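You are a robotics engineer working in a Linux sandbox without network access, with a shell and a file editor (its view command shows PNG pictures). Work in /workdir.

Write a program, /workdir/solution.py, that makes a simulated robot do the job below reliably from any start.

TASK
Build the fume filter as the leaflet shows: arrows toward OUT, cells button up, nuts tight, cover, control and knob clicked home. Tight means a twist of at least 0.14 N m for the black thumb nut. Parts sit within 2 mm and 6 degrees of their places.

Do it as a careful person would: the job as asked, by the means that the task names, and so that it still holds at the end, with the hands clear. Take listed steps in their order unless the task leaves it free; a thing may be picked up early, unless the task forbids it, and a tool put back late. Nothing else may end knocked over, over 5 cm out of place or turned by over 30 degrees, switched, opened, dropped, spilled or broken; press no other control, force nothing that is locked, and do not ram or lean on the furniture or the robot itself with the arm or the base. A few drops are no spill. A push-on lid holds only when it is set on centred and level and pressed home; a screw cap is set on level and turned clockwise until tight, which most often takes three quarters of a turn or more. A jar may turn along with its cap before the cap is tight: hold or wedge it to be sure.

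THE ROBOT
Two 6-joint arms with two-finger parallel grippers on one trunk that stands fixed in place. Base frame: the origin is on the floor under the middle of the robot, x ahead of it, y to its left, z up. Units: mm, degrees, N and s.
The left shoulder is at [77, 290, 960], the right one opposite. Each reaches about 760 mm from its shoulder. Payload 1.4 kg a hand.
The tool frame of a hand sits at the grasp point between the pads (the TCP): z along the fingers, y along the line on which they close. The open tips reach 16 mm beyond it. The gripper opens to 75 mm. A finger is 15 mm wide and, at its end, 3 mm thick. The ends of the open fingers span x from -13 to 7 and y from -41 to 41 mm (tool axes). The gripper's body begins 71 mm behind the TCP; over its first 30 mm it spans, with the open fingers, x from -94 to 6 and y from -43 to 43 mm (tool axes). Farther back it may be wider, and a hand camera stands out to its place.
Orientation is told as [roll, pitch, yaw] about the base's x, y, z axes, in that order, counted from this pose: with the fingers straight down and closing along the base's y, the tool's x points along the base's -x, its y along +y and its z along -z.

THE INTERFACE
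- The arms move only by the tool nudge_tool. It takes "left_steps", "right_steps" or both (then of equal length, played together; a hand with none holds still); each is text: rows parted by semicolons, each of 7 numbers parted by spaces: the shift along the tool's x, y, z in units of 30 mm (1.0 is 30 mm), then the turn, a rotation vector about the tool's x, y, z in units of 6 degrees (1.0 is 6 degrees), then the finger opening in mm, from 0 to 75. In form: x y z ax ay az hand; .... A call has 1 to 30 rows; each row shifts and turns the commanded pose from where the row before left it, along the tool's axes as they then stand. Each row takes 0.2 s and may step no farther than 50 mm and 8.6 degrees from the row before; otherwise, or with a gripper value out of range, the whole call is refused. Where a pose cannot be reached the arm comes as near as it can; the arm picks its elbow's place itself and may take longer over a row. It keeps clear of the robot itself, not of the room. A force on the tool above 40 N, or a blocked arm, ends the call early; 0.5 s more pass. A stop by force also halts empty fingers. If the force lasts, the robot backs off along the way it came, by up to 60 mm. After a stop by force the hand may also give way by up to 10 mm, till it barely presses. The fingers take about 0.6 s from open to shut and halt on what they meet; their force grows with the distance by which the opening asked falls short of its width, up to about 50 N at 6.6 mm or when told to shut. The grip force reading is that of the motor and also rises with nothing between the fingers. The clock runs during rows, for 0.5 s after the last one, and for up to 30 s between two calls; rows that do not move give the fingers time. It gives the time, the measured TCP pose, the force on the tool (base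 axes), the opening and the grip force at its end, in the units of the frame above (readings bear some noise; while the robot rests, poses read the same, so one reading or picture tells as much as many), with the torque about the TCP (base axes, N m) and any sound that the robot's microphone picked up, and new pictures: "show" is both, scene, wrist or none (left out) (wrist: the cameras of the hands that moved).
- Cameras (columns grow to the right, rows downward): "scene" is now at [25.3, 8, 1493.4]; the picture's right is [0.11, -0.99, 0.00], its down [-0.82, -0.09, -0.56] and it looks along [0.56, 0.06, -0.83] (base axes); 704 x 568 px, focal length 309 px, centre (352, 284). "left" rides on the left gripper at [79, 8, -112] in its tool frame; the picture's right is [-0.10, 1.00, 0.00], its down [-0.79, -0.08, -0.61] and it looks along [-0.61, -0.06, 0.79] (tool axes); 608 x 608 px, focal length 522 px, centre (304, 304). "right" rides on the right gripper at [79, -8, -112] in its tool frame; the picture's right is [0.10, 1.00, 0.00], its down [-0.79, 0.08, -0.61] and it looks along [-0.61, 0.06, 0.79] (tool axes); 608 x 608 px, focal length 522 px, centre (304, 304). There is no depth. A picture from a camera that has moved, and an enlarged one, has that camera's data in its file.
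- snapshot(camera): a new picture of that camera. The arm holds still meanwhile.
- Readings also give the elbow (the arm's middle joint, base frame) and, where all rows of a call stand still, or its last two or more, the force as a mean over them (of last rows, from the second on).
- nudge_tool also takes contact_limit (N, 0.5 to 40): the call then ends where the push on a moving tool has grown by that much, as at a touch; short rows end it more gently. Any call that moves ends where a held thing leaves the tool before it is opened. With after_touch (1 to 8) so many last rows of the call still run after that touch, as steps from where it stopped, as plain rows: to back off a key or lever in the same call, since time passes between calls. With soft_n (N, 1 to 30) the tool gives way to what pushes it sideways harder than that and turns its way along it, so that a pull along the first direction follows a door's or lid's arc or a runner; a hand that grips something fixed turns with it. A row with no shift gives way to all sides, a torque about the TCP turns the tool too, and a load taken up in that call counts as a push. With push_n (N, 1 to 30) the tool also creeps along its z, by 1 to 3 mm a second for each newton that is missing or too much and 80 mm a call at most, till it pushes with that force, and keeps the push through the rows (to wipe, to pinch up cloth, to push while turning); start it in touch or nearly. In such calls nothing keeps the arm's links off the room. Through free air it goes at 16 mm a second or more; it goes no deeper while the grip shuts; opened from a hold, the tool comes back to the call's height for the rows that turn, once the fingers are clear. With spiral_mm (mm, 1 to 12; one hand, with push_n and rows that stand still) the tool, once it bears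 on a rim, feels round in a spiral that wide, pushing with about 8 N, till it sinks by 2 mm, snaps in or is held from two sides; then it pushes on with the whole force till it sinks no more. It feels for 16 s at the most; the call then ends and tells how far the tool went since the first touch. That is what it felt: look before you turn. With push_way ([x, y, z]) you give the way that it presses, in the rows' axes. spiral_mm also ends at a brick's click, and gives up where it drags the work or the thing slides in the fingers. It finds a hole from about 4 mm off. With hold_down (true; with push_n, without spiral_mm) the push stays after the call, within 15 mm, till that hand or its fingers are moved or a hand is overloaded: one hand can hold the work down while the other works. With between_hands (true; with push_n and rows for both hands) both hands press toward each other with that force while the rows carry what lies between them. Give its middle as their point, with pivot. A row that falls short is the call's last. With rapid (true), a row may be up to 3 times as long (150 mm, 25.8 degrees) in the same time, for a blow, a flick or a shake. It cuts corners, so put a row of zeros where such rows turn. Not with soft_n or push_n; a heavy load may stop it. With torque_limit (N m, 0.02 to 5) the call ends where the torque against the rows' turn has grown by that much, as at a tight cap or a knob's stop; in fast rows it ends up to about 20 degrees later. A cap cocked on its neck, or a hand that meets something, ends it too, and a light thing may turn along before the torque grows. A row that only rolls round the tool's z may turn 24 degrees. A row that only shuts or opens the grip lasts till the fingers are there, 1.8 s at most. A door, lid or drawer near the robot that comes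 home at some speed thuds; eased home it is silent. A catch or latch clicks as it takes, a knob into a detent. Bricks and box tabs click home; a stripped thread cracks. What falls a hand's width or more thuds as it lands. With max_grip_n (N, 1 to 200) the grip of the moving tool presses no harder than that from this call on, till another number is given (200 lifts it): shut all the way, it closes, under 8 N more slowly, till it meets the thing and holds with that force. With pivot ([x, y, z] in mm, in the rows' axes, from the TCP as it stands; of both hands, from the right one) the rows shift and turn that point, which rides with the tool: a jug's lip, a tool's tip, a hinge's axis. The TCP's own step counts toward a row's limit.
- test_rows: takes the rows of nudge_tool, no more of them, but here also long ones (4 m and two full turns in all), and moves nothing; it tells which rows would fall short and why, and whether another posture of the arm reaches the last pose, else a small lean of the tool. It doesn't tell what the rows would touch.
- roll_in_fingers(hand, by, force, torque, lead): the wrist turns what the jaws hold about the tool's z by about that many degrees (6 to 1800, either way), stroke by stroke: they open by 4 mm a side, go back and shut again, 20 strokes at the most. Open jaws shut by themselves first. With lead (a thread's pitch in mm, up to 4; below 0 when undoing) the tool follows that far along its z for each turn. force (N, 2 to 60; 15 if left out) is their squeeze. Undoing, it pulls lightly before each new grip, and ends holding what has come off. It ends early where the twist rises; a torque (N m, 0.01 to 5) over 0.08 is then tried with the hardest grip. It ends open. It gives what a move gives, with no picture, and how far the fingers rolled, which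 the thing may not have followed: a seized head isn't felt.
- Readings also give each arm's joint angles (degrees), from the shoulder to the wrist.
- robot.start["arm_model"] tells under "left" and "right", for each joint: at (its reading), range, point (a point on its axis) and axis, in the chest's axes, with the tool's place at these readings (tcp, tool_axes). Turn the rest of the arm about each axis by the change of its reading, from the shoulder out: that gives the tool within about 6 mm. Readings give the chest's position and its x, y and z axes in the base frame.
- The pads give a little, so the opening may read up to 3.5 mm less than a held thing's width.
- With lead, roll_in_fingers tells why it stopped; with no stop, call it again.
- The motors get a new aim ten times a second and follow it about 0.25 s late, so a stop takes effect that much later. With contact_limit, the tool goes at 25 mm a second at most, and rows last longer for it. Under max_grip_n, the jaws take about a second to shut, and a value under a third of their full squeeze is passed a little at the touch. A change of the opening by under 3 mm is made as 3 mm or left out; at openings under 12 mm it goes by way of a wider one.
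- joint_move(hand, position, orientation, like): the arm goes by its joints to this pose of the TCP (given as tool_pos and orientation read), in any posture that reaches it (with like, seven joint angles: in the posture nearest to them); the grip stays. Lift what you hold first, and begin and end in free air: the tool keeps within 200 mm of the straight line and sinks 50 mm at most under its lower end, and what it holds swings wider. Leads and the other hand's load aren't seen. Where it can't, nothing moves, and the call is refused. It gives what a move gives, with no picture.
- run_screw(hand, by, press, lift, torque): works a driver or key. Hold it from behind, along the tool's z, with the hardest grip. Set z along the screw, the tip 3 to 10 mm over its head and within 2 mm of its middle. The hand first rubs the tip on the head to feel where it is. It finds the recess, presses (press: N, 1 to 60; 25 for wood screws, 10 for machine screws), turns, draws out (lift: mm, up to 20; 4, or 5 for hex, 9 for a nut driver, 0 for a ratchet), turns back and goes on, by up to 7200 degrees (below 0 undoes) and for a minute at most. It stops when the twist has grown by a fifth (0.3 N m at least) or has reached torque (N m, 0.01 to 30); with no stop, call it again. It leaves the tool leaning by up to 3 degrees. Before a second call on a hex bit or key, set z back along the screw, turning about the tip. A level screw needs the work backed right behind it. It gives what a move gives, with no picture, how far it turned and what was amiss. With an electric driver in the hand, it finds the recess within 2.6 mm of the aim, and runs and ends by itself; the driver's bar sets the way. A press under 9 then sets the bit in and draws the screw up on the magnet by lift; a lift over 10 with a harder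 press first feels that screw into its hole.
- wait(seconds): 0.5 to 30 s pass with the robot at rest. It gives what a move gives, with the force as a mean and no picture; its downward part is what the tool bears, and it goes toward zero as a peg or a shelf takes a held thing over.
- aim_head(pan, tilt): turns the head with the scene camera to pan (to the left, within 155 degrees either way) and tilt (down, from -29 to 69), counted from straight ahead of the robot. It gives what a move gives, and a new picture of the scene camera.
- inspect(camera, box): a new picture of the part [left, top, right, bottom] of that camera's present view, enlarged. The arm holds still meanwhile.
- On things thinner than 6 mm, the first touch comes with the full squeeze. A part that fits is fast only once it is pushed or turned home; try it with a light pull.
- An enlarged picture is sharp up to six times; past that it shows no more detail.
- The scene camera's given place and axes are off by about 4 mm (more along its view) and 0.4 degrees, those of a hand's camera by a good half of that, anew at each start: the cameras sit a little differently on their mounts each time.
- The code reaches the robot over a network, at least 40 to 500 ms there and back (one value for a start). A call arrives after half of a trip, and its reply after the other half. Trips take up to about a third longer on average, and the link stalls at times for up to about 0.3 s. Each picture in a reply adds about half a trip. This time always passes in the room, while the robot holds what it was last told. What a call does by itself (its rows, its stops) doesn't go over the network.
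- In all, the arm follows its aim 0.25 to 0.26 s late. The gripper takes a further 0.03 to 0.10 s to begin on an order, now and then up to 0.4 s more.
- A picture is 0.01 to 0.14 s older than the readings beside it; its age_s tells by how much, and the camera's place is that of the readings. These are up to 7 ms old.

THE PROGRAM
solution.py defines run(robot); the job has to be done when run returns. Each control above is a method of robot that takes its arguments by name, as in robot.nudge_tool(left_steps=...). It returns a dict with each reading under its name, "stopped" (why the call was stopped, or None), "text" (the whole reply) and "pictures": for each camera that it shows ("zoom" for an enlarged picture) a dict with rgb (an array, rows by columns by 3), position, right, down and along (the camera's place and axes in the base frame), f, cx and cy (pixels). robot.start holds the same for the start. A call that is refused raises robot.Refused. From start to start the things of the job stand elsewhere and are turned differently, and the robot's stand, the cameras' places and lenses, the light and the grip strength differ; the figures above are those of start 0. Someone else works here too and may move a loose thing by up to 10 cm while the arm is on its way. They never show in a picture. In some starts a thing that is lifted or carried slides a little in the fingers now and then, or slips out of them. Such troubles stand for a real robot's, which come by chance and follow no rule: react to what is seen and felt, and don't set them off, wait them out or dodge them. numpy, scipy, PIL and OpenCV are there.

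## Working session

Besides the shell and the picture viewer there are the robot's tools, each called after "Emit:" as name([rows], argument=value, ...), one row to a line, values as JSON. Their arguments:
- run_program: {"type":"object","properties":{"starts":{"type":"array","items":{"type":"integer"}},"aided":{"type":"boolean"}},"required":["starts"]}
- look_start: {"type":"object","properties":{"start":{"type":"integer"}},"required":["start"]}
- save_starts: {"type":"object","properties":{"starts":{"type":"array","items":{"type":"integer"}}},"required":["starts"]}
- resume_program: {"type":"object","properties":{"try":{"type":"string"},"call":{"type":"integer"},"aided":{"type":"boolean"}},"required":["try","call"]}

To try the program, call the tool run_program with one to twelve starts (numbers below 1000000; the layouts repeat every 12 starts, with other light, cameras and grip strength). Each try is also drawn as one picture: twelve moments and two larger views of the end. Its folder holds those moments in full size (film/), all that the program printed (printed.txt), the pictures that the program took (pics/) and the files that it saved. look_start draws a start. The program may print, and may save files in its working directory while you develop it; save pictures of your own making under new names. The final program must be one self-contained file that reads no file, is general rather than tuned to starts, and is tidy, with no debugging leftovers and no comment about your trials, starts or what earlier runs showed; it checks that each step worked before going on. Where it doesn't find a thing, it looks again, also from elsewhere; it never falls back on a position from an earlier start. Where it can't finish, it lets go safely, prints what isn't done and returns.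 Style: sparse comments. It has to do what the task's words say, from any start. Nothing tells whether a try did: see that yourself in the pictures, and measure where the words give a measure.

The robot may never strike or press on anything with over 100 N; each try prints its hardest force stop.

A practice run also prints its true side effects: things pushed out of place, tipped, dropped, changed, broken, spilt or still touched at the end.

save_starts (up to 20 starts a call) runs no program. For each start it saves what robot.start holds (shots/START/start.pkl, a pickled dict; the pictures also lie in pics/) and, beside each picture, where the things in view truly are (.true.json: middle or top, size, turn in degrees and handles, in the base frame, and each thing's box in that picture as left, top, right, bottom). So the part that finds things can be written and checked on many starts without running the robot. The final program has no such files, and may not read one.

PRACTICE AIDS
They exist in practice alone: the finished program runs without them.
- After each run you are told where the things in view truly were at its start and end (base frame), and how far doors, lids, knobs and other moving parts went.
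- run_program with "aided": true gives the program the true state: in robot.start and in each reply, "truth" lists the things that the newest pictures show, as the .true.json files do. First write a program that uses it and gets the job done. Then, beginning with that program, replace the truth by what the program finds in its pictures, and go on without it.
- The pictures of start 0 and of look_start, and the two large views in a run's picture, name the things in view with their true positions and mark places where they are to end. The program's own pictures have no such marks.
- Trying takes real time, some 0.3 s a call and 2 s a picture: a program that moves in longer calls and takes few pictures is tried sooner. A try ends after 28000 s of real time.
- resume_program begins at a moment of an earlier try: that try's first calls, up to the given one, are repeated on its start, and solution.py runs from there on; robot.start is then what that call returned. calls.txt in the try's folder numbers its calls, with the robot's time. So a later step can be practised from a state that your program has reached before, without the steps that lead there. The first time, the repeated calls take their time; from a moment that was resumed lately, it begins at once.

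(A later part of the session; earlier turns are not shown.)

```bash
cd /workdir; cat src/e_arm.py
```

```text
# ---------------------------------------------------------------- the arms

DOWN = np.diag([-1.0, 1.0, -1.0, 1.0])
TOOL = DOWN @ shift(44, 0, 166.3)
LIMITS = np.array([[-70, -30, 30, -80, 12, -112], [95, 100, 150, 84, 168, 112]])
TIP = 16
SAG, PLAY = np.array([0, 0.35, -0.2, 0.1, 0, 0]), np.array([0.4, 1.4, 0.65, 0.65, 0.7, 0.6])
STIFFNESS = np.array([80, 80, 80, 10, 10, 10]) * 1000 * DEG ** 2
# joint zeros, tool mount, stand, sag of the joints that bear weight, and what holds only near the last look
ERRORS = np.r_[[1.5] * 6, [2.0] * 3, [0.5] * 3, [6.0] * 3, [0.5] * 3, [1.5] * 4, [1.2] * 3, [0.3] * 3]


def finger_shape(s):
    cuts = ((TIP, -6, 3), (-13, -28, 7.5), (-34, -52, 16), (-44, -66, 20), (-65, -66, 20))
    return Shape([Solid([(x, s * y, z) for z, back, t in piece for x in (back, 7) for y in (0, t)], step=3)
                  for piece in (cuts[:2], cuts[1:])])


def finger_outline(s):
    inner = [(4.5, 0, 15), (-4.9, 0, 15), (-11.5, 0, 8.2), (-20.4, 0, -2.8), (-27, 0, -13.8)]
    outer = [(6.5, s * y, z) for y, z in ((2, 15.2), (3.4, 8.2), (5.3, -2.8), (7.2, -12.8), (14.3, -29.8))]
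    shape = finger_shape(s)
    shape.solids = []
    shape.edges = np.vstack([stroke(a, b, -UP, -UP, step=1.5) for line in (inner, outer)
                             for a, b in zip(line, line[1:])])
    return shape


FINGERS = [finger_shape(s) for s in (1, -1)]
PALM = Shape([block(101, 116, -85, -65, -43.5, step=6), block(68, 68, -200, -85, -44, step=6)])
CAMERA = Shape([block(44, 44, -32, -1, step=5)])


def links(sign, q):
    T, out = shift(60, 300 * sign, 960), []
    for step, axis, a in (((0, 0, 0), 2, -sign * q[0]), ((20, 0, 0), 1, q[1]), ((0, 0, 264), 1, q[2] - 90),
                          ((245, 0, 60), 1, q[3] - 90), ((0, 0, -74), 0, sign * (q[4] - 90)),
                          ((0, 0, 0), 2, sign * q[5])):
        T = T @ shift(*step) @ turn(axis, a)
        out.append(T)
    return out


def forward(sign, q):
    return links(sign, q)[-1] @ TOOL


def backward(sign, T):
    """Joint angles for a tool pose, with the elbow stretched where it is out of reach."""
    W = T @ inv(TOOL)
    w = W[:3, 3] - (60, 300 * sign, 960)
    swing = bearing(w)
    M = turn(2, -swing) @ W
    pitch = np.arctan2(M[0, 2], M[2, 2])
    x, z = np.hypot(*w[:2]) - 20 + 74 * np.sin(pitch), w[2] + 74 * np.cos(pitch)
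    fore = np.hypot(245, 60)
    bend = np.arccos(np.clip((x * x + z * z - 264 ** 2 - fore ** 2) / (2 * 264 * fore), -1, 1))
    shoulder = np.arctan2(x, z) - np.arctan2(fore * np.sin(bend), 264 + fore * np.cos(bend))
    elbow = bend + np.arctan2(60, 245)
    return np.array([-sign * swing * DEG, shoulder, elbow, pitch + np.pi - shoulder - elbow,
                     np.pi / 2 - sign * np.arcsin(np.clip(M[1, 2], -1, 1)),
                     sign * np.arctan2(M[1, 0], M[1, 1])]) / DEG


def jacobian(sign, q, point):
    """Shift of the point (mm) and turn (degrees) for a degree of each joint."""
    frames = links(sign, q)
    axes = np.array([s * T[:3, k] for T, k, s in zip(frames, (2, 1, 1, 1, 0, 2), (-sign, 1, 1, 1, sign, sign))])
    return np.r_[DEG * np.cross(axes, point - np.array([T[:3, 3] for T in frames])).T, axes.T]


def within(q, margin=0):
    return ((q > LIMITS[0] + margin) & (q < LIMITS[1] - margin)).all()


class Arm:
    """Poses given to an arm are true ones: it learns how its readings err and how its joints lag."""

    def __init__(self, robot, side):
        self.robot, self.side, self.sign = robot, side, 1 if side == 'left' else -1
        self.hand = Node(np.eye(4), None, PALM, 2)
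        self.fingers = [Node(np.eye(4), self.hand, shape, 1) for shape in FINGERS]
        self.error, self.doubt, self.last_look = np.zeros(len(ERRORS)), np.diag(ERRORS ** 2), np.zeros(6)
        self.landings = [(np.zeros(6), np.zeros(6))] * 4
        self.load, self.held, self.origin, self.slipped = None, 0, None, False
        self.force, self.sounds, self.twists, self.parked = 200, '', [0.09] * 3, False
        self.read(robot.start)
        self.aim, self.opening = self.reading, min(self.gap, 75)
        self.camera = Node(inv(self.reading) @ camera_frame(robot.start['pictures'][side]), self.hand, CAMERA)

    # what the readings mean

    @property
    def clicked(self):
        return 'snap' in self.sounds

    def read(self, reply):
        self.reply, self.gap = reply, reply[self.side + '_opening']
        R = Rotation.from_euler('xyz', reply[self.side + '_orientation'], degrees=True).as_matrix()
        self.reading = frame(R, reply[self.side + '_tool_pos']) @ DOWN
        self.q = backward(self.sign, self.reading)
        self.hand.T = self.pose(self.q)
        for s, finger in zip((1, -1), self.fingers):
            finger.T = shift(0, s * self.gap / 2, 0)

    def nearness(self, q):
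        return np.exp(-(norm(q - self.last_look) / 40) ** 2)

    def error_map(self, q, near):
        T = forward(self.sign, q)
        J = jacobian(self.sign, q, T[:3, 3])
        stand = np.eye(6)
        stand[:3, 3:] = DEG * np.cross(np.eye(3), T[:3, 3] - (450, 0, 800)).T
        weight = -jacobian(self.sign, q, apply(T, (-30, 0, -110)))[2] / (DEG * np.array([1, 400, 250, 100, 100, 1]))
        return np.c_[J, np.kron(np.eye(2), T[:3, :3]), stand, (J * weight)[:, 1:5], near * np.eye(6)]

    def misreading(self, q):
        return self.error_map(q, self.nearness(q)) @ self.error

    def pose(self, q):
        return moved(forward(self.sign, q), self.misreading(q))

    def joints(self, T, rounds=2):
        q = backward(self.sign, T)
        for _ in range(rounds):
            q = backward(self.sign, moved(T, -self.misreading(q)))
        return q

    def expect(self):
        """The covariance of the hand's pose before a look from here."""
        keep = np.r_[np.ones(len(ERRORS) - 6), [0.97 * self.nearness(self.q)] * 6]
        self.error, self.last_look = self.error * keep, self.q
        self.doubt = self.doubt * np.outer(keep, keep) + np.diag((1 - keep ** 2) * ERRORS ** 2)
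        self.hand.T = self.pose(self.q)
        H = self.error_map(self.q, 1)
        return H @ self.doubt @ H.T

    def learn(self, covariance):
        """Takes the hand's pose as a look has just measured it."""
        H = self.error_map(self.q, 1)
        S = H @ self.doubt @ H.T
        gain = self.doubt @ H.T @ np.linalg.inv(S)
        self.error = self.error + gain @ (offset(self.reading, self.hand.T) - H @ self.error)
        self.doubt = self.doubt - gain @ (S - covariance) @ gain.T

    def view(self, around=None, width=0):
        """A picture of the hand camera; enlarged, if a point and a width in mm are given."""
        if around is None:
            reply = self.robot.snapshot(camera=self.side)
            picture = reply['pictures'][self.side]
            self.wide = View(picture, self.camera)
        else:
            u, depth = self.wide.project(around)
            half = np.clip(width / 2 * self.wide.f / depth, 55, 300)
            u = np.clip(u, half, self.wide.size - half)
            reply = self.robot.inspect(camera=self.side, box=np.r_[u - half, u + half].tolist())
            picture = reply['pictures']['zoom']
        self.sounds += str(reply.get('heard', ''))
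        return self.wide if around is None else View(picture, self.camera)

    def wake(self):
        """Measures how the camera sits on the hand."""
        self.relax()
        self.grip(75)
        reply = self.call('nudge_tool', show='wrist', **{self.side + '_steps': '0 0 0 0 0 0 75'})
        picture = reply['pictures'][self.side]
        self.camera.T = told = inv(self.reading) @ camera_frame(picture)
        view = View(picture, self.camera)
        edges = [Node(f.T, self.hand, finger_outline(s)) for s, f in zip((1, -1), self.fingers)]
        samples = [view.normals(e, view.contour(e, [])) for e in edges]
        miss, _ = view.best_shift(np.vstack([s[1] for s in samples]), np.vstack([s[2] for s in samples]), 28)
        self.camera.T = told @ shift(*(-miss * 140 / view.f), 0)
        fit([view], edges, {self.camera: [2] * 3 + [0.2] * 3}, [], (1.5, 1.5, 1, 0.7, 0.5, 0.4), {self.camera: told})

    # the hand's room

    def body(self, T=None, opening=None):
        """The hand's pieces; at another pose and opening, if given."""
        if T is None:
            return self.fingers + [self.hand]
        return [Node(T @ shift(0, s * opening / 2, 0), shape=f) for s, f in zip((1, -1), FINGERS)] + [
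            Node(T, shape=PALM), Node(T @ self.camera.T, shape=CAMERA)]

    def lowest(self, T):
        pieces = self.body(T, self.gap) + ([Node(T @ self.load.T, shape=self.load.shape)] if self.load else [])
        return min(apply(n.T, n.shape.corners)[:, 2].min() for n in pieces)

    def leaning(self, T, elbow=34):
        """Joint angles for T, with the hand leant outward as far as the reach demands."""
        q = self.joints(T)
        T = moved(T, -self.misreading(q))
        axis = np.r_[0, 0, 0, -links(self.sign, q)[0][:3, 1]]
        low, high = 0, 45
        while (q[2] < elbow or q[3] > LIMITS[1, 3] or low) and high - low > 0.02:
            q = backward(self.sign, moved(T, axis * (lean := (low + high) / 2)))
            low, high = (lean, high) if q[2] < elbow or q[3] > LIMITS[1, 3] else (max(low, 1e-6), lean)
        return q

    # moving

    def call(self, name, **arguments):
        reply = getattr(self.robot, name)(**arguments)
        self.read(reply)
        self.sounds += str(reply.get('heard', ''))
        self.slipped = bool(self.load) and (self.slipped or 'left the tool' in str(reply['stopped'])
                                            or self.gap < self.held - 3)
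        if reply['stopped'] or name == 'joint_move':
            self.aim = self.reading
        return reply

    def send(self, aims, **options):
        """Plays commanded poses as rows."""
        rows, last = [], self.aim
        for T in aims:
            x = offset(last, T)
            n = int(max(norm(x[:3]) / 45, norm(x[3:]) / 8)) + 1
            for k in range(n):
                A = moved(last, x * k / n)[:3, :3]
                rows.append((moved(last, x * (k + 1) / n), np.r_[x[:3] @ A / 30, x[3:] @ A / 6] / n))
            last = T
        for i in range(0, len(rows), 30):
            text = '; '.join(' '.join(f'{v:.5f}' for v in (*row, self.opening)) for _, row in rows[i:i + 30])
            self.aim = rows[i:i + 30][-1][0]
            if stop := self.call('nudge_tool', **{self.side + '_steps': text}, **options)['stopped']:
                raise Changed(stop)

    def lag(self, q, way):
        """Where the joints come to rest beside their command, after moving that way."""
        weights = np.array([np.exp(-(norm(q - at) / 25) ** 2) + 0.04 for at, _ in self.landings])
        return SAG - way * PLAY + weights @ np.array([miss for _, miss in self.landings]) / weights.sum()

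    def leads(self, start, path, way, pace=5):
        """Commands that take the joints from start along the path; they jump the play where a joint turns back."""
        aims = []
        for q in path:
            step = q - start
            if (turned := np.sign(step) * (abs(step) > 0.06)).tolist() != way.tolist():
                way = turned
                aims.append(start - self.lag(start, way))
            n = int(abs(step).max() / pace) + 1
            aims += [start + step * (k + 1) / n - self.lag(q, way) for k in range(n)]
            start = q
        return aims

    def follow(self, aims, **options):
        self.send([forward(self.sign, q) for q in aims + aims[-1:] * 2], **options)

    def glide(self, path, pace=5, **options):
        self.follow(self.leads(self.q, path, np.full(6, np.nan), pace), **options)

    def line(self, T, pace=8, **options):
        start, elbow = self.hand.T, min(self.q[2] - 0.5, self.joints(T)[2] - 0.5, 34)
        x = offset(start, T)
        n = int(max(norm(x[:3]) / pace, norm(x[3:]) / 4)) + 1
        self.glide([self.leaning(moved(start, x * (k + 1) / n), max(elbow, 26)) for k in range(n)], **options)

    def rise(self, h):
        self.line(raised(self.hand.T, h), 12)

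    def travel(self, T, floor, near=0):
        """Goes over to T with nothing of the hand or its load lower than floor on the way."""
        def aloft(A):
            return raised(A, max(floor - self.lowest(A), 0))

        if (h := floor - self.lowest(self.hand.T)) > 4:
            self.rise(h)
        self.relax()
        start, end = self.q, self.leaning(aloft(T))
        n = int(abs(end - start).max() / 14) + 1
        if abs(end - start).max() > near:
            self.glide([self.leaning(aloft(self.pose(start + (end - start) * (k + 1) / n))) for k in range(n)], 7)

    def come_down(self, T, drop):
        """Comes straight down on T. Each joint first takes up its play, so that it lands the same each time."""
        n = int(np.ceil(drop / 8))
        elbow = np.clip(self.joints(T)[2] - 3, 26, 34)
        path = np.array([self.leaning(raised(T, drop * k / n), elbow) for k in range(n, -1, -1)])
        way = np.array([-1, 1, 1 if path[-1, 2] > path[-2, 2] else -1, -1, -1, -1])
        start = path[0] - 2 * way
        aims = self.leads(self.q, [start], np.zeros(6)) + [q - self.lag(path[-1], way) for q in (start, *path)]
        self.follow(aims)
        self.call('wait', seconds=0.5)  # the joints creep a little after a move
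        self.landings.append((self.q, np.clip(self.q - aims[-1] - SAG + way * PLAY, -1.5, 1.5)))

    def sink(self, h):
        """Carries a descent on by h, with the joints lagging as they do now."""
        n = int(abs(h) / 8) + 1
        lead = backward(self.sign, self.aim) - self.q
        self.follow([self.joints(raised(self.hand.T, -h * (k + 1) / n)) + lead for k in range(n)])

    def push(self):
        """The downward push that the hand reads, with the joints' friction."""
        return self.reply.get(self.side + '_mean force', self.reply[self.side + '_wrist_force'])[2]

    def sink_to(self, z, slack, force=10):
        """Sinks to that height, pressing only lightly on what is in the way. Tells whether it got there."""
        short, free = 0, self.push()
        while (h := self.hand.T[2, 3] - z) > slack and short < 7 and self.push() < free + force:
            step = min(h + min(short, 3), 14)
            self.sink(step)
            short += max(self.hand.T[2, 3] - z - h + step, 0.3)
        return h <= slack

    def pressing(self, q, force):
        """How far the command has to lie beside q for the fingertips to press straight down."""
        return -force * jacobian(self.sign, q, apply(forward(self.sign, q), (0, 0, TIP)))[2] / STIFFNESS

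    def bear(self, q, point, force):
        """Presses straight down at the point, from the joint angles q."""
        lead = -force * jacobian(self.sign, q, point - self.hand.T[:3, 3] + self.reading[:3, 3])[2] / STIFFNESS
        start, end = backward(self.sign, self.aim), q + lead - SAG + PLAY * np.tanh(lead)
        self.follow([start + (end - start) * k / 3 for k in (1, 2, 3)])

    def upright(self, centre, roll):
        """The hand pointing straight down, rolled against the way that the arm stretches."""
        return shift(*centre) @ turn(2, bearing(centre - (60, 300 * self.sign, 0)) + roll) @ DOWN

    def roll(self):
        return wrap(bearing(self.hand.T[:3, 0]) - bearing(self.upright(self.hand.T[:3, 3], 0)[:3, 0]))

    def unwind(self, centre, to):
        """Rolls the open hand back about its TCP."""
        rolls = np.linspace(self.roll(), to, int(abs(to - self.roll()) / 7.9) + 2)[1:]
        self.glide([self.joints(self.upright(centre, a)) for a in rolls], 9)

    def twist(self):
        """The clockwise twist that the hand gives, beyond the wrist's own friction."""
        readings, idle = [self.reply[self.side + '_ft_torque'][2]], np.median(self.twists)
        if readings[0] > idle + 0.05:
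            readings += [self.call('wait', seconds=0.5)[self.side + '_ft_torque'][2] for _ in range(3)]
        self.twists.append(np.mean(readings))
        return self.twists[-1] - idle

    def wring(self, centre, end, torque, loaded):
        """Rolls clockwise to the end or up to the torque, by small steps once the twist rises. It presses down
        meanwhile, so that the work does not turn along. Returns the greatest twist and the angle rolled."""
        start, roll, most, small = self.roll(), self.roll(), 0, 0
        while roll > end and most < torque and small < 7:
            loaded = loaded or most > 0.07
            rolls = [roll - 4.5] if loaded else np.linspace(roll, max(roll - 27, end), 5)[1:]
            aims = [self.joints(self.upright(centre, a)) for a in rolls]
            self.follow([q - SAG + self.pressing(q, 18 if loaded else 11) for q in aims])
            roll, most, small = rolls[-1], max(most, self.twist()), small + loaded
            dbg.say('  wring', roll, self.twists[-1], most, backward(self.sign, self.aim)[5] - self.q[5], self.hand.T[:3, 3] - centre, self.gap) if most > 0.05 or roll <= end else None  #D
        self.relax()
        return most, start - roll

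    def press(self, point, most, clicks):
        """Presses down ever harder, till it clicks or the hand slides off."""
        def bear(force):
            try:
                self.bear(self.q, point(), force)
            except Changed:  # a part that gives way all at once can set off the force stop
                if self.slipped:
                    raise

        start = self.hand.T
        for force in np.linspace(5, most, int(np.ceil(most / 5))):
            bear(force)
            dbg.say('   press', force, offset(start, self.hand.T)[:3], self.reply.get(self.side + '_mean force'))  #D
            if clicks and self.clicked or norm(offset(start, self.hand.T)[:2]) > 3 + 0.25 * force:
                break
        bear(0)

    def seek(self, width, force=8):
        """Feels round for the hole that the load belongs in."""
        self.call('nudge_tool', push_n=force, spiral_mm=width, push_way=(-self.hand.T[2, :3]).tolist(),
                  **{self.side + '_steps': f'0 0 0 0 0 0 {self.opening}'})
        self.relax()

    def relax(self):
        """Brings the command into line with the readings."""
        try:
            self.call('joint_move', hand=self.side, position=self.reply[self.side + '_tool_pos'],
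                      orientation=self.reply[self.side + '_orientation'])
        except self.robot.Refused:
            self.send([self.reading])

    def grip(self, opening, force=None):
        self.opening = float(np.clip(opening, 0, 75))
        self.force = force or self.force
        self.send([self.aim], max_grip_n=self.force)
        self.send([self.aim] * 2)

    def park(self, floor):
        self.travel(shift(250, 80 + 420 * self.sign, 960) @ turn(2, 10 + 20 * self.sign) @ DOWN, floor)
        self.parked = True
```

```bash
cd /workdir; cat src/f_bench.py src/b_parts.py
```

```text
# ---------------------------------------------------------------- knowing the bench

KIT = (BASE, HOOD, COVER, PLEATED, DUST, CARBON, CARBON, KNOB, CELL, CELL, RING, RING, CONTROL, FAN,
       GRILLE, GRILLE, NUT, NUT)
GRID = np.dstack(np.meshgrid(np.arange(200, 900, 5.0), np.arange(-620, 620, 5.0), indexing='ij'))
SURE = 0.85
# how freely a fit may shift (mm) and turn (degrees) a part
SEATED, GUIDED = (0.4, 0.4, 0.3, 0.4, 0.4, 0.6), (0.15, 0.15, 3, 0.5, 0.5, 0.5)
ASKEW, LYING = (2, 2, 4, 3, 3, 3), (2.5, 2.5, 0.05, 0.05, 0.05, 2.5)
HIDDEN = (0.5, 0.5, 0.05, 0.05, 0.05, 0.3)
HELD, SLID = (0.6, 0.3, 0.6, 0.7, 0.8, 0.7), (1.5, 0.3, 1.5, 0.7, 2.5, 0.7)


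class Bench:
    """Keeps track of where every part is."""

    def __init__(self, robot):
        self.robot = robot
        self.arms = [Arm(robot, side) for side in ('left', 'right')]
        self.parts, self.lost, self.missed, self.stale = [], {}, [], False
        self.base, self.room, self.whole = None, None, None
        self.level = robot.start['chest position'][2] - 220

    @property
    def floor(self):
        return self.level + 100

    @property
    def steps(self):
        """What is left to do."""
        return [step for step in STEPS if not any(p.step is step and p.tight for p in self.parts)]

    def buried(self, step):
        """Whether a later part lies over the step's seat."""
        return any(p.step and p.step.covers(step) for p in self.parts)

    def turn_to(self, arm, opening):
        """Gives the bench over to this arm."""
        for other in self.arms:
            if other is not arm and not other.parked:
                other.park(self.floor)
        arm.opening, arm.parked = min(opening, 75), False

    def loose(self, kind=None):
        return [p for p in self.parts if p.parent is None and p is not self.base and kind in (None, p.kind)]

    def forget(self, part):
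        self.parts.remove(part)
        self.lost[part.kind] = part.world

    def welcome(self, part, view, arms):
        """Takes in a part that has turned up. A panel has most likely tumbled no farther than it had to."""
        if part.kind in PANELS and part.kind in self.lost:
            part.T = min((part.T @ A for A in ROLLS), key=lambda T: norm(offset(self.lost[part.kind], T)[3:]))
        self.parts.append(part)
        view.orient(part, self.parts + arms)
        return part

    def overview(self):
        """The bench as the head sees it, joined from two enlarged pictures."""
        whole = self.robot.snapshot(camera='scene')['pictures']['scene']
        view = self.whole = View(whole, Node(camera_frame(whole)))
        (_, bottom), (_, top), (middle, _) = view.project(np.array(
            [(240, 0, self.level), (820, 0, self.level + 50), (450, 30, self.level)]))[0]
        width = (bottom - top) * view.size[0] / view.size[1]
        a, b = (self.robot.inspect(camera='scene', box=[float(v) for v in (left, top, left + width, bottom)])
                ['pictures']['zoom'] for left in (middle - width, middle))
        return View({**a, 'rgb': np.hstack([a['rgb'], b['rgb']])}, Node(camera_frame(a)))

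    def closeup(self, point, width):
        """An enlarged picture of the head camera, about width mm across."""
        u, depth = self.whole.project(point)
        half = width / 2 * self.whole.f / depth * self.whole.size / self.whole.size[0]
        u = np.clip(u, half, self.whole.size - half)
        picture = self.robot.inspect(camera='scene', box=np.r_[u - half, u + half].tolist())['pictures']['zoom']
        return View(picture, Node(camera_frame(picture)))

    def survey(self):
        for arm in self.arms:
            arm.park(self.floor)
        if self.base is None:
            self.robot.aim_head(pan=0, tilt=54)
        view = self.overview()
        hands = [n for arm in self.arms for n in arm.body() + [arm.camera]]
        finder = Finder(view, self.level, hands)
        if self.base is None:
            self.base = finder.find(BASE, [], False)
            if self.base is None:
                raise Changed('the base is not to be seen')
            fit([view], [self.base], {self.base: (15, 15, 15, 0.05, 0.05, 2)}, hands, (1.5, 1, 1, 0.7, 0.7, 0.5))
            finder.level = self.level = self.base.T[2, 3]
            self.parts = [self.base]
        else:
            self.follow_base(finder)
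        self.recheck(finder)
        self.search(finder)
        for part in self.loose():
            view.orient(part, self.parts + hands)
        if self.room is None:
            self.map_table(finder)
        if self.missed:
            self.audit(finder)
        self.stale = False
        dbg.survey(self, view)  #D

    def follow_base(self, finder):
        """Finds the base again, with all that is built on it."""
        view, base, start = finder.view, self.base, self.base.T
        built = [p for p in self.parts if base in p.chain()]
        others, results = built + finder.arms, []
        for yaw, reach in [(0, 4), *itertools.product(range(-32, 33, 4), (48, 150)), (None, 4)]:
            if yaw is None and not (found := finder.find(BASE, [], False)):
                break
            base.T = found.T if yaw is None else start @ turn(2, yaw)
            u, n = (np.vstack([view.normals(p, view.contour(p, others))[k] for p in built])[::2] for k in (1, 2))
            miss = view.best_shift(u, n, reach)[0]
            miss += view.best_shift(u + miss, n, reach // 8 + 1)[0]
            base.T = frame(base.T[:3, :3], view.on_level(view.project(base.T[:3, 3])[0] + miss, self.level))
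            fit([view], built, {base: (5, 5, 0.05, 0.05, 0.05, 4)}, others, (3, 2, 1.5, 1, 0.7, 0.7))
            shares, counts = np.array([view.support(p, others, 1.0) for p in built]).T
            results.append((shares @ counts / (counts.sum() + 1), base.T))
            dbg.say('  base?', yaw, results[-1][0], offset(start, base.T)) if yaw == 0 else None  #D
            if results[0][0] > 0.6:
                break
        base.T = max(results, key=lambda r: r[0])[1]

    def recheck(self, finder):
        """Forgets the loose parts that are gone from their places."""
        for part in self.loose():
            trial = Part(part.kind, part.T)
            others = [p for p in self.parts if p is not part]
            if len(finder.view.contour(part, others + finder.arms)) < 0.4 * len(finder.view.contour(part, [])):
                continue
            fit([finder.view], [trial], {trial: (3, 3, 0.05, 0.1, 0.1, 3)}, others + finder.arms, (2, 1.5, 1, 0.7))
            if finder.merit(trial, finder.paint(part.kind.colour), others) < 0.55:
                self.forget(part)
            elif norm(offset(part.T, trial.T)) > 4:
                part.T = trial.T

    def missing(self):
        kinds = list(KIT)
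        for part in self.parts:
            kinds.remove(part.kind)
        return kinds

    def search(self, finder):
        """At first all parts stand upright. What turns up later may have fallen, and is looked at more closely."""
        if self.room is None:
            for kind in self.missing():
                if (part := finder.find(kind, self.parts, False)) and part.merit > 0.75:
                    self.parts.append(part)
        for kind in self.missing():
            self.spot(kind, finder)

    def spot(self, kind, finder):
        """Searches the head's view for a part that is not known yet."""
        refuted = []
        while len(refuted) < 3 and (rough := finder.find(kind, self.parts + refuted, True)):
            near = Finder(self.closeup(rough.T[:3, 3], 330), self.level, finder.arms)
            part = near.find(kind, self.parts, True)
            dbg.say('  refound', kind.name, rough.T[:3, 3], rough.T[2, :3], rough.merit, part and (part.T[:3, 3], part.T[2, :3], round(float(part.merit), 2)))  #D
            if part and part.merit > SURE:
                return self.welcome(part, near.view, finder.arms)
            refuted.append(rough)
        return None

    def look_around(self, kind):
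        """Searches with the hand cameras for a part that the head does not see."""
        dbg.say('look around', kind.name)  #D
        for x, y, roll in itertools.product((420, 540), (100, -200, 330), (0, -60, 60)):
            arm = self.arms[y < 0]
            self.turn_to(arm, 75)
            arm.travel(arm.upright(np.array([x, y, self.level + 150]), roll), self.floor)
            finder = Finder(self.look(arm, None), self.level, arm.body())
            if (part := finder.find(kind, self.parts, True)) and part.merit > SURE:
                return self.welcome(part, finder.view, arm.body())
        return None

    def unseen(self, parts):
        """Those of the built-in parts that the head does not see in their places."""
        view, start = self.closeup(self.base.T[:3, 3] + 40 * UP, 260), self.base.T
        built = [p for p in self.parts if self.base in p.chain()]
        fit([view], built, {self.base: (4, 4, 2, 0.5, 0.5, 2)}, self.parts, (3, 2, 1.5, 1, 0.7, 0.7))
        dbg.say('audit', [(p.kind.name[:5], *np.round(view.support(p, self.parts, 1.0), 2).tolist()) for p in parts])  #D
        shares = {p: view.support(p, self.parts, 1.0)[0] for p in parts}
        self.base.T = start
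        return sorted((p for p in parts if shares[p] < 0.5), key=shares.get)

    def audit(self, finder):
        """Forgets the built-in parts that are missed in their places and turn up elsewhere."""
        for part in self.unseen([p for p in self.parts if p in self.missed]):
            if self.spot(part.kind, finder) or not self.buried(part.step) and self.look_around(part.kind):
                dbg.say('STRAYED', part.kind.name)  #D
                self.forget(part)
        for part in self.missed:
            part.vouched = True
        self.missed = []

    def map_table(self, finder):
        """For each point of the grid, how far it is from the table's edge and from things that are not parts."""
        u, _ = finder.view.project(np.dstack([GRID, np.full(GRID.shape[:2], self.level)]))
        top = (finder.table > 0.5) | (swell(covered(finder.view, self.parts), 6) > 0)
        top = cv2.remap(top.astype(np.uint8), u.astype(np.float32), None, cv2.INTER_NEAREST)
        self.room = 5 * cv2.distanceTransform(cv2.medianBlur(top, 3), cv2.DIST_L2, 5)

    def room_at(self, P):
        i, j = np.clip((P[..., :2] - GRID[0, 0]) / 5 + 0.5, 0, np.array(self.room.shape) - 1).astype(int).T
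        return self.room[i, j]

    # looking with a hand

    def align(self, view, arm, seen, others, reach, rolls):
        """Turns the hand's pose about its camera till the parts lie roughly on their pictures."""
        C, back, trials = arm.camera.world, inv(arm.camera.T), []
        edges = [(p, view.contour(p, others)) for p in seen]
        for roll in rolls:
            arm.hand.T = C @ turn(2, roll) @ back
            u, n = (np.vstack([view.normals(p, E)[k] for p, E in edges]) for k in (1, 2))
            some = slice(None, None, len(u) // 400 + 1)
            miss, score = view.best_shift(u[some], n[some], reach)
            miss = miss / view.f / DEG
            trials.append((score, C @ turn(2, roll) @ turn(0, miss[1]) @ turn(1, -miss[0]) @ back))
        arm.hand.T = max(trials, key=lambda t: t[0])[1]

    def freedom(self, part):
        return SEATED if part.seat is not None else ASKEW if part.parent or leans(part.T) else LYING

    def best_of(self, view, part, guesses, freedom, others):
        """Fits the part from each guess and keeps the pose that the picture bears out best."""
        results = []
        for part.T in guesses:
            fit([view], [part], {part: freedom}, others, (3, 2, 1.5, 1, 0.7, 0.5))
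            share, count = view.support(part, others)
            results.append((share * count / (count + 8), part.T))
        part.T = max(results, key=lambda r: r[0])[1]

    def height(self, view, part, seat, others):
        """How high over its seat the picture shows the part; infinite if it is not in its guide.
        The part is left as it is seen."""
        parent, found = part.parent, part.world
        part.attach(self.base)
        self.best_of(view, part, [raised(seat, h) for h in (0, 3, 6, 10, 15, 20)], GUIDED, others)
        share, miss = view.support(part, others)[0], offset(seat, part.T)
        dbg.say('   sits', share, miss)  #D
        guided, level = share >= 0.4 and norm(miss[:2]) < 1.8 and norm(miss[3:5]) < 4, part.T
        if not guided or share < 0.7 and part.kind in PANELS:
            on_corner = [raised(seat, 12) @ shift(0, -4 * s, 0) @ turn(0, s * roll)
                         for s in (1, -1) for roll in (10, 20, 32, 44) if part.kind in PANELS]
            self.best_of(view, part, [inv(self.base.world) @ found, level] + on_corner, ASKEW, others)
            dbg.say('   askew', view.support(part, others)[0], offset(seat, part.T))  #D
            guided = guided and (view.support(part, others)[0] < share + 0.15 or norm(offset(seat, part.T)[3:]) < 7)
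            part.T = level if guided else part.T
        part.attach(parent)
        return miss[2] if guided else np.inf

    def check_load(self, view, load, others):
        """Finds how the load sits in the fingers. It is taken to have slid only where that fits clearly better."""
        start = load.T
        fit([view], [load], {load: HELD}, others, (1, 0.7, 0.5))
        steady, share = load.T, view.support(load, others)[0]
        self.best_of(view, load, [start], SLID, others)
        if max(share, view.support(load, others)[0]) < 0.6:
            slides = itertools.product((0, -7, 7), (0,), (0, -8, 8, 16), (0,), (0, -12, 12, -25, 25), (0,))
            swings = [shift(0, 0, TIP - 5) @ turn(1, a) @ shift(0, 0, 5 - TIP) @ start for a in range(-60, 61, 8)]
            self.best_of(view, load, [moved(start, np.array(x)) for x in slides] + swings, SLID, others)
        if view.support(load, others)[0] < share + 0.08:
            load.T = steady

    def catch(self, view, part, others):
        """Searches the surroundings for a part on the table whose outline has not found its picture."""
        share, count = view.support(part, others)
        if share > 0.6 or count < 15:
            return False
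        _, u, n, depth = view.normals(part, view.contour(part, others))
        miss, _ = view.best_shift(u, n, int(9 * view.f / depth.mean()))
        guess = frame(part.T[:3, :3], view.on_level(view.project(part.T[:3, 3])[0] + miss, part.T[2, 3]))
        self.best_of(view, part, [part.T] + [moved(guess, np.r_[[0] * 5, a]) for a in (0, -5, 5)], LYING, others)
        return view.support(part, others)[0] > share + 0.15

    def look(self, arm, target, around=None):
        """Measures the hand, its load and the parts in view against each other."""
        view, load = arm.view(), arm.load
        doubt = arm.expect()
        others = self.parts + arm.body()
        seen = [p for p in self.parts if p in (target, load) or len(view.contour(p, others)) > 10
                and view.project(p.world[:3, 3])[0][1] < 0.72 * view.size[1]]
        prior = {n: n.T for n in seen + [arm.hand]} | {p: p.seat for p in seen if p.seat is not None}
        if load:
            self.check_load(view, load, others)
        unsure = bool(np.trace(doubt[3:, 3:]) > 1.5)
        if fixed := [p for p in seen if p is not load]:
            self.align(view, arm, fixed, others, *((72, (-4, -2, 0, 2, 4)) if unsure else (36, (-2, 0, 2))))
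        free = {arm.hand: doubt} | {p: self.freedom(p) for p in fixed}
        if load and load.kind is HOOD and self.base in free:
            free[self.base] = HIDDEN
        C = fit([view], fixed, free, others, (4, 3, 3) * unsure + (2.5, 2, 1.5, 1, 0.7, 0.5), prior)
        loose = [p for p in seen if p in self.loose()]
        if any([self.catch(view, p, others) for p in loose]):
            C = fit([view], fixed, free, others, (1.5, 1, 1, 0.7, 0.7, 0.5), prior)
        support = {p: view.support(p, others) for p in seen}
        dbg.look(self, arm, [view], seen, others, support, prior)  #D
        self.missed += [p for p, (share, count) in support.items() if p.step and share < 0.4 and count > 25]
        gone = [p for p, (share, count) in support.items() if not p.step
                and (share < 0.35 if p in (target, load) else share < 0.2 and count > 30 and not p.vouched)]
        for part in gone:
            self.stale = part.vouched = True
        if gone := [p for p in gone if target in loose or p in (target, load, self.base)]:
            for node, T in prior.items():
                node.T = T
            if target in gone and target not in (load, self.base):
                self.forget(target)
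            raise Changed(f'the {gone[0].kind.name} is not where it was')
        arm.learn(C[arm.hand])
        if around is not None:
            view = arm.view(around, 100)
            before = {n: n.T for n in seen + [arm.hand]}  #D
            C = fit([view], seen, C | ({load: HELD} if load else {}), others, (0.6, 0.4, 0.3))
            dbg.look(self, arm, [view], seen, others, {target: view.support(target, others)}, before)  #D
            arm.learn(C[arm.hand])
        for part in set(loose) - {target}:
            if support[part][0] < 0.7 or support[part][1] < 30 or norm(part.T[:2, 3] - arm.hand.T[:2, 3]) > 200:
                part.T = prior[part]
        if self.base in seen and (target in loose or norm(self.base.T[:2, 3] - arm.hand.T[:2, 3]) > 160):
            self.base.T = prior[self.base]
        if target in loose and view.orient(target, others):
            raise Changed(f'the {target.kind.name} faces another way')
        return view
# ---------------------------------------------------------------- the kit

CHANNEL, POST, FLOOR, NUT_HOME = 10, 42, 6, 75.2
RIBS = (-66.3, -52.5, -36.7, -8.9, 9.9, 28.7, 52.5, 66.3)
SLOTS = [(a + b) / 2 for a, b in zip(RIBS, RIBS[1:])]
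HOLDER, SOCKET = (-42, -47), (44, -46)


def base_shape():
    solids = [block(150, 126, 2, FLOOR, top=0.5, foot=0.3, r=6, step=4),
              block(56.1, 28.1, 5, 21, *HOLDER, top=0.3, r=1.4),
              block(35.4, 29.6, 5, 12.2, *SOCKET, top=0.8)]
    marks = [outline(rect(31, 24.9, 12.2, *SOCKET))]
    for s in (1, -1):
        solids += [block(135.5, 4.4, 5, 27, 0, CHANNEL + s * 27.7, top=1.1, step=4),
                   drum(6, 5, 56.6, 0, CHANNEL + s * POST, top=0.6, n=20),
                   drum(3, 55, 80, 0, CHANNEL + s * POST, top=1.2, n=12)]
        solids += [block(2.8, 6.7, 5, 26, x, CHANNEL + s * 24.65, top=1.0, step=5) for x in RIBS]
        marks.append(outline(circle(9.3, 21, HOLDER[0] + 13 * s, HOLDER[1])))
    return Shape(solids, marks)


def panel_shape(t, corner=1.0):
    face = rect(50, 50, 0, r=corner)
    return Shape([Solid([(x, y, z) for x in (-t / 2, t / 2) for y, z, _ in face], crease=0.75)])


def hood_shape():
    solids = [block(136, 60, 6.5, 9.5, top=0.4), block(60, 14, 8, 23.5, top=1.5, r=2)]
    for s in (1, -1):
        solids += [block(136, 3, -23.5, 6.5, 0, s * 28.5), block(24, 25, 6.5, 9.5, 0, s * 41.5, r=1.5)]
    return Shape(solids, [outline(circle(3.5, 9.5, 0, s * POST, 16)) for s in (1, -1)])


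class Badge:
    """A pattern on one face that tells poses with the same outline apart. rate judges the tones at its points."""

    def __init__(self, x, y, z, normal, turns, rate):
        self.points = np.stack(np.broadcast_arrays(x, y, z), -1).astype(float)
        self.normal, self.turns, self.rate = np.array(normal), turns, rate


def agreement(tone, bright):
    tone, bright = tone.mean(-1), bright - bright.mean()
    return (tone * bright).mean() / (bright.std() * np.hypot(tone.std(), 0.05))


def stripes(tone):
    across, along = (tone.mean((k, 2)).std() for k in (0, 1))
    return (across - along) / (across + along + 0.03)


U, V = np.meshgrid(*[np.linspace(-1, 1, 15)] * 2)
ROLLS, FLIP = [turn(0, a) @ turn(2, b) for a in (0, 90, -90, 180) for b in (0, 180)], [np.eye(4), turn(0, 180)]
ARROW = abs(V) < np.where(U > -0.14, 0.82 - 0.78 * U, 0.37)
ARROWS = {t: Badge(0.42 * t * U, 9 * V, 25, UP, ROLLS, lambda tone: agreement(tone, ARROW)) for t in (20, 24)}
BARS = Badge(5, 12 * U, 12 * V, (1, 0, 0), ROLLS[:4], stripes)
BUTTON = Badge(4 * U, 4 * V, 17, UP, FLIP, lambda tone: 1 - abs(tone.mean((0, 1)) @ (-1.2, 2.4, -1.2)))
BORE = Badge(5.5 * U, 5.5 * V, -7, -UP, FLIP, lambda tone: agreement(tone, np.hypot(U, V) > 0.55))


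class Kind:
    """axes: about which of x, y, z it may be turned half round and stay the same."""

    def __init__(self, name, shape, colour, axes='', is_round=False, squeeze=20, bite=11, handle=None, badge=None):
        self.name, self.shape, self.colour, self.is_round = name, shape, colour, is_round
        self.squeeze, self.bite, self.badge = squeeze, bite, badge
        self.twins = [np.eye(4)] + [turn('xyz'.index(a), 180) for a in axes]
        self.size = shape.high - shape.low
        self.handle = np.array(handle or (shape.mid, self.size / 2), float)


BASE = Kind('base', base_shape(), 'grey', '', False, 50, 16, ((0, CHANNEL - POST, 42), (6, 6, 14.6)))
GRILLE = Kind('grille', panel_shape(10), 'slate', 'z', squeeze=40, badge=BARS)
DUST = Kind('dust filter', panel_shape(12), 'green', 'z', squeeze=40)
PLEATED = Kind('pleated filter', panel_shape(24), 'blue', badge=ARROWS[24])
CARBON = Kind('carbon cartridge', panel_shape(15), 'orange', 'z', squeeze=40)
FAN = Kind('fan', panel_shape(20, 1.8), 'black', squeeze=40, bite=9, badge=ARROWS[20])
CELL = Kind('cell', Shape([drum(9, -17, 17, top=0.6, foot=0.6)], [outline(circle(7.6, 17, n=24))]),
            'purple', '', True, 25, 13, badge=BUTTON)
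COVER = Kind('cell cover', Shape([block(53, 27, -12, 12, top=1, r=1.6)]), 'yellow', 'z', squeeze=30)
CONTROL = Kind('speed control', Shape([block(30, 24, -10, 10, top=0.8, foot=0.5, r=0.8),
                                       drum(5, 9, 11, n=16), drum(3, 10, 20, top=1, n=12)]),
               'navy', 'z', squeeze=30, bite=9, handle=((0, 0, 0), (15, 12, 10)))
HOOD = Kind('hood', hood_shape(), 'teal', 'z', squeeze=45, handle=((0, 0, 16.5), (30, 7, 7)))
RING = Kind('damper ring', Shape([drum(9, -4, 4, top=0.5, foot=0.5)]), 'red', 'x', True, 12, 6)
NUT = Kind('thumb nut', Shape([drum(11, -6.5, 6.5, top=0.4, foot=0.4)], [outline(circle(4.2, 6.5, n=16))]),
           'black', 'x', True, bite=9)
KNOB = Kind('knob', Shape([drum(10.1, -7, 7, top=1.1, foot=0.3)]), 'orange', '', True, 30, 9, badge=BORE)
PLINTH, APRON = Shape([block(150, 126, 0, 80, r=6, step=4)]), Shape([block(210, 186, 0, 80, step=8)])
PANELS = (GRILLE, DUST, PLEATED, CARBON, FAN)


class Step:
    """Heights over the seat. entry: where the part meets its guide. caught: from where it is not lifted again.
    grip: from where it has to be pressed. drop: from where it may be let go. slack: up to where it looks home."""

    def __init__(self, kind, place, entry, grip=0, drop=0, lean=22, clicks=False, caught=None, slack=3):
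        self.kind, self.seat, self.entry, self.caught = kind, shift(*place), entry, caught or entry - 2.7
        self.grip, self.drop, self.lean, self.clicks, self.slack = grip, drop, lean, clicks, slack

    def covers(self, other):
        point = other.seat[:3, 3] - self.seat[:3, 3]
        return point[2] < 0 and self.kind.shape.hides(point + 200 * UP, point[None], 0)[0]


STEPS = [Step(kind, (SLOTS[slot], CHANNEL, FLOOR + 25), 20, drop=14, lean=32)
         for kind, slot in ((GRILLE, 0), (GRILLE, 6), (DUST, 1), (PLEATED, 2), (CARBON, 3), (CARBON, 4), (FAN, 5))]
STEPS += [Step(CELL, (HOLDER[0] + x, HOLDER[1], FLOOR + 17), 15) for x in (13, -13)]
STEPS += [Step(COVER, (*HOLDER, 33), 19, 2, clicks=True),
          Step(CONTROL, (*SOCKET, FLOOR + 10), 6.2, 1.5, clicks=True),
          Step(HOOD, (0, CHANNEL, 50.1), 29.5, lean=38, caught=18, slack=4.5)]
STEPS += [Step(RING, (0, CHANNEL + y, 65), 19, caught=5) for y in (POST, -POST)]
STEPS += [Step(NUT, (0, CHANNEL + y, 80.6), 5.9, lean=5, slack=4.5) for y in (POST, -POST)]
STEPS += [Step(KNOB, (*SOCKET, 34), 9, 4, clicks=True)]


class Part(Node):
    def __init__(self, kind, T):
        super().__init__(T, None, kind.shape)
        self.kind, self.step, self.seat, self.vouched, self.merit = kind, None, None, False, 0
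        self.tight, self.twists = kind is not NUT, []
        self.votes = [(0.0, A) for A in kind.badge.turns] if kind.badge else []


def resting(kind, R, x, y, table):
    """The pose of a part that lies on the table, turned by R."""
    T = frame(R[:3, :3], (x, y, table))
    return T if kind is BASE else raised(T, table - apply(T, kind.shape.corners)[:, 2].min())


def settled(kind, T, table):
    """Where a part comes to rest that is let go with its lowest edge on the table."""
    edge = kind.shape.corners[apply(T, kind.shape.corners)[:, 2].argmin()]
    x, y, _ = T[:3, 3] + apply(T, edge) - apply(levelled(T), edge)
    return resting(kind, levelled(T), x, y, table)
```

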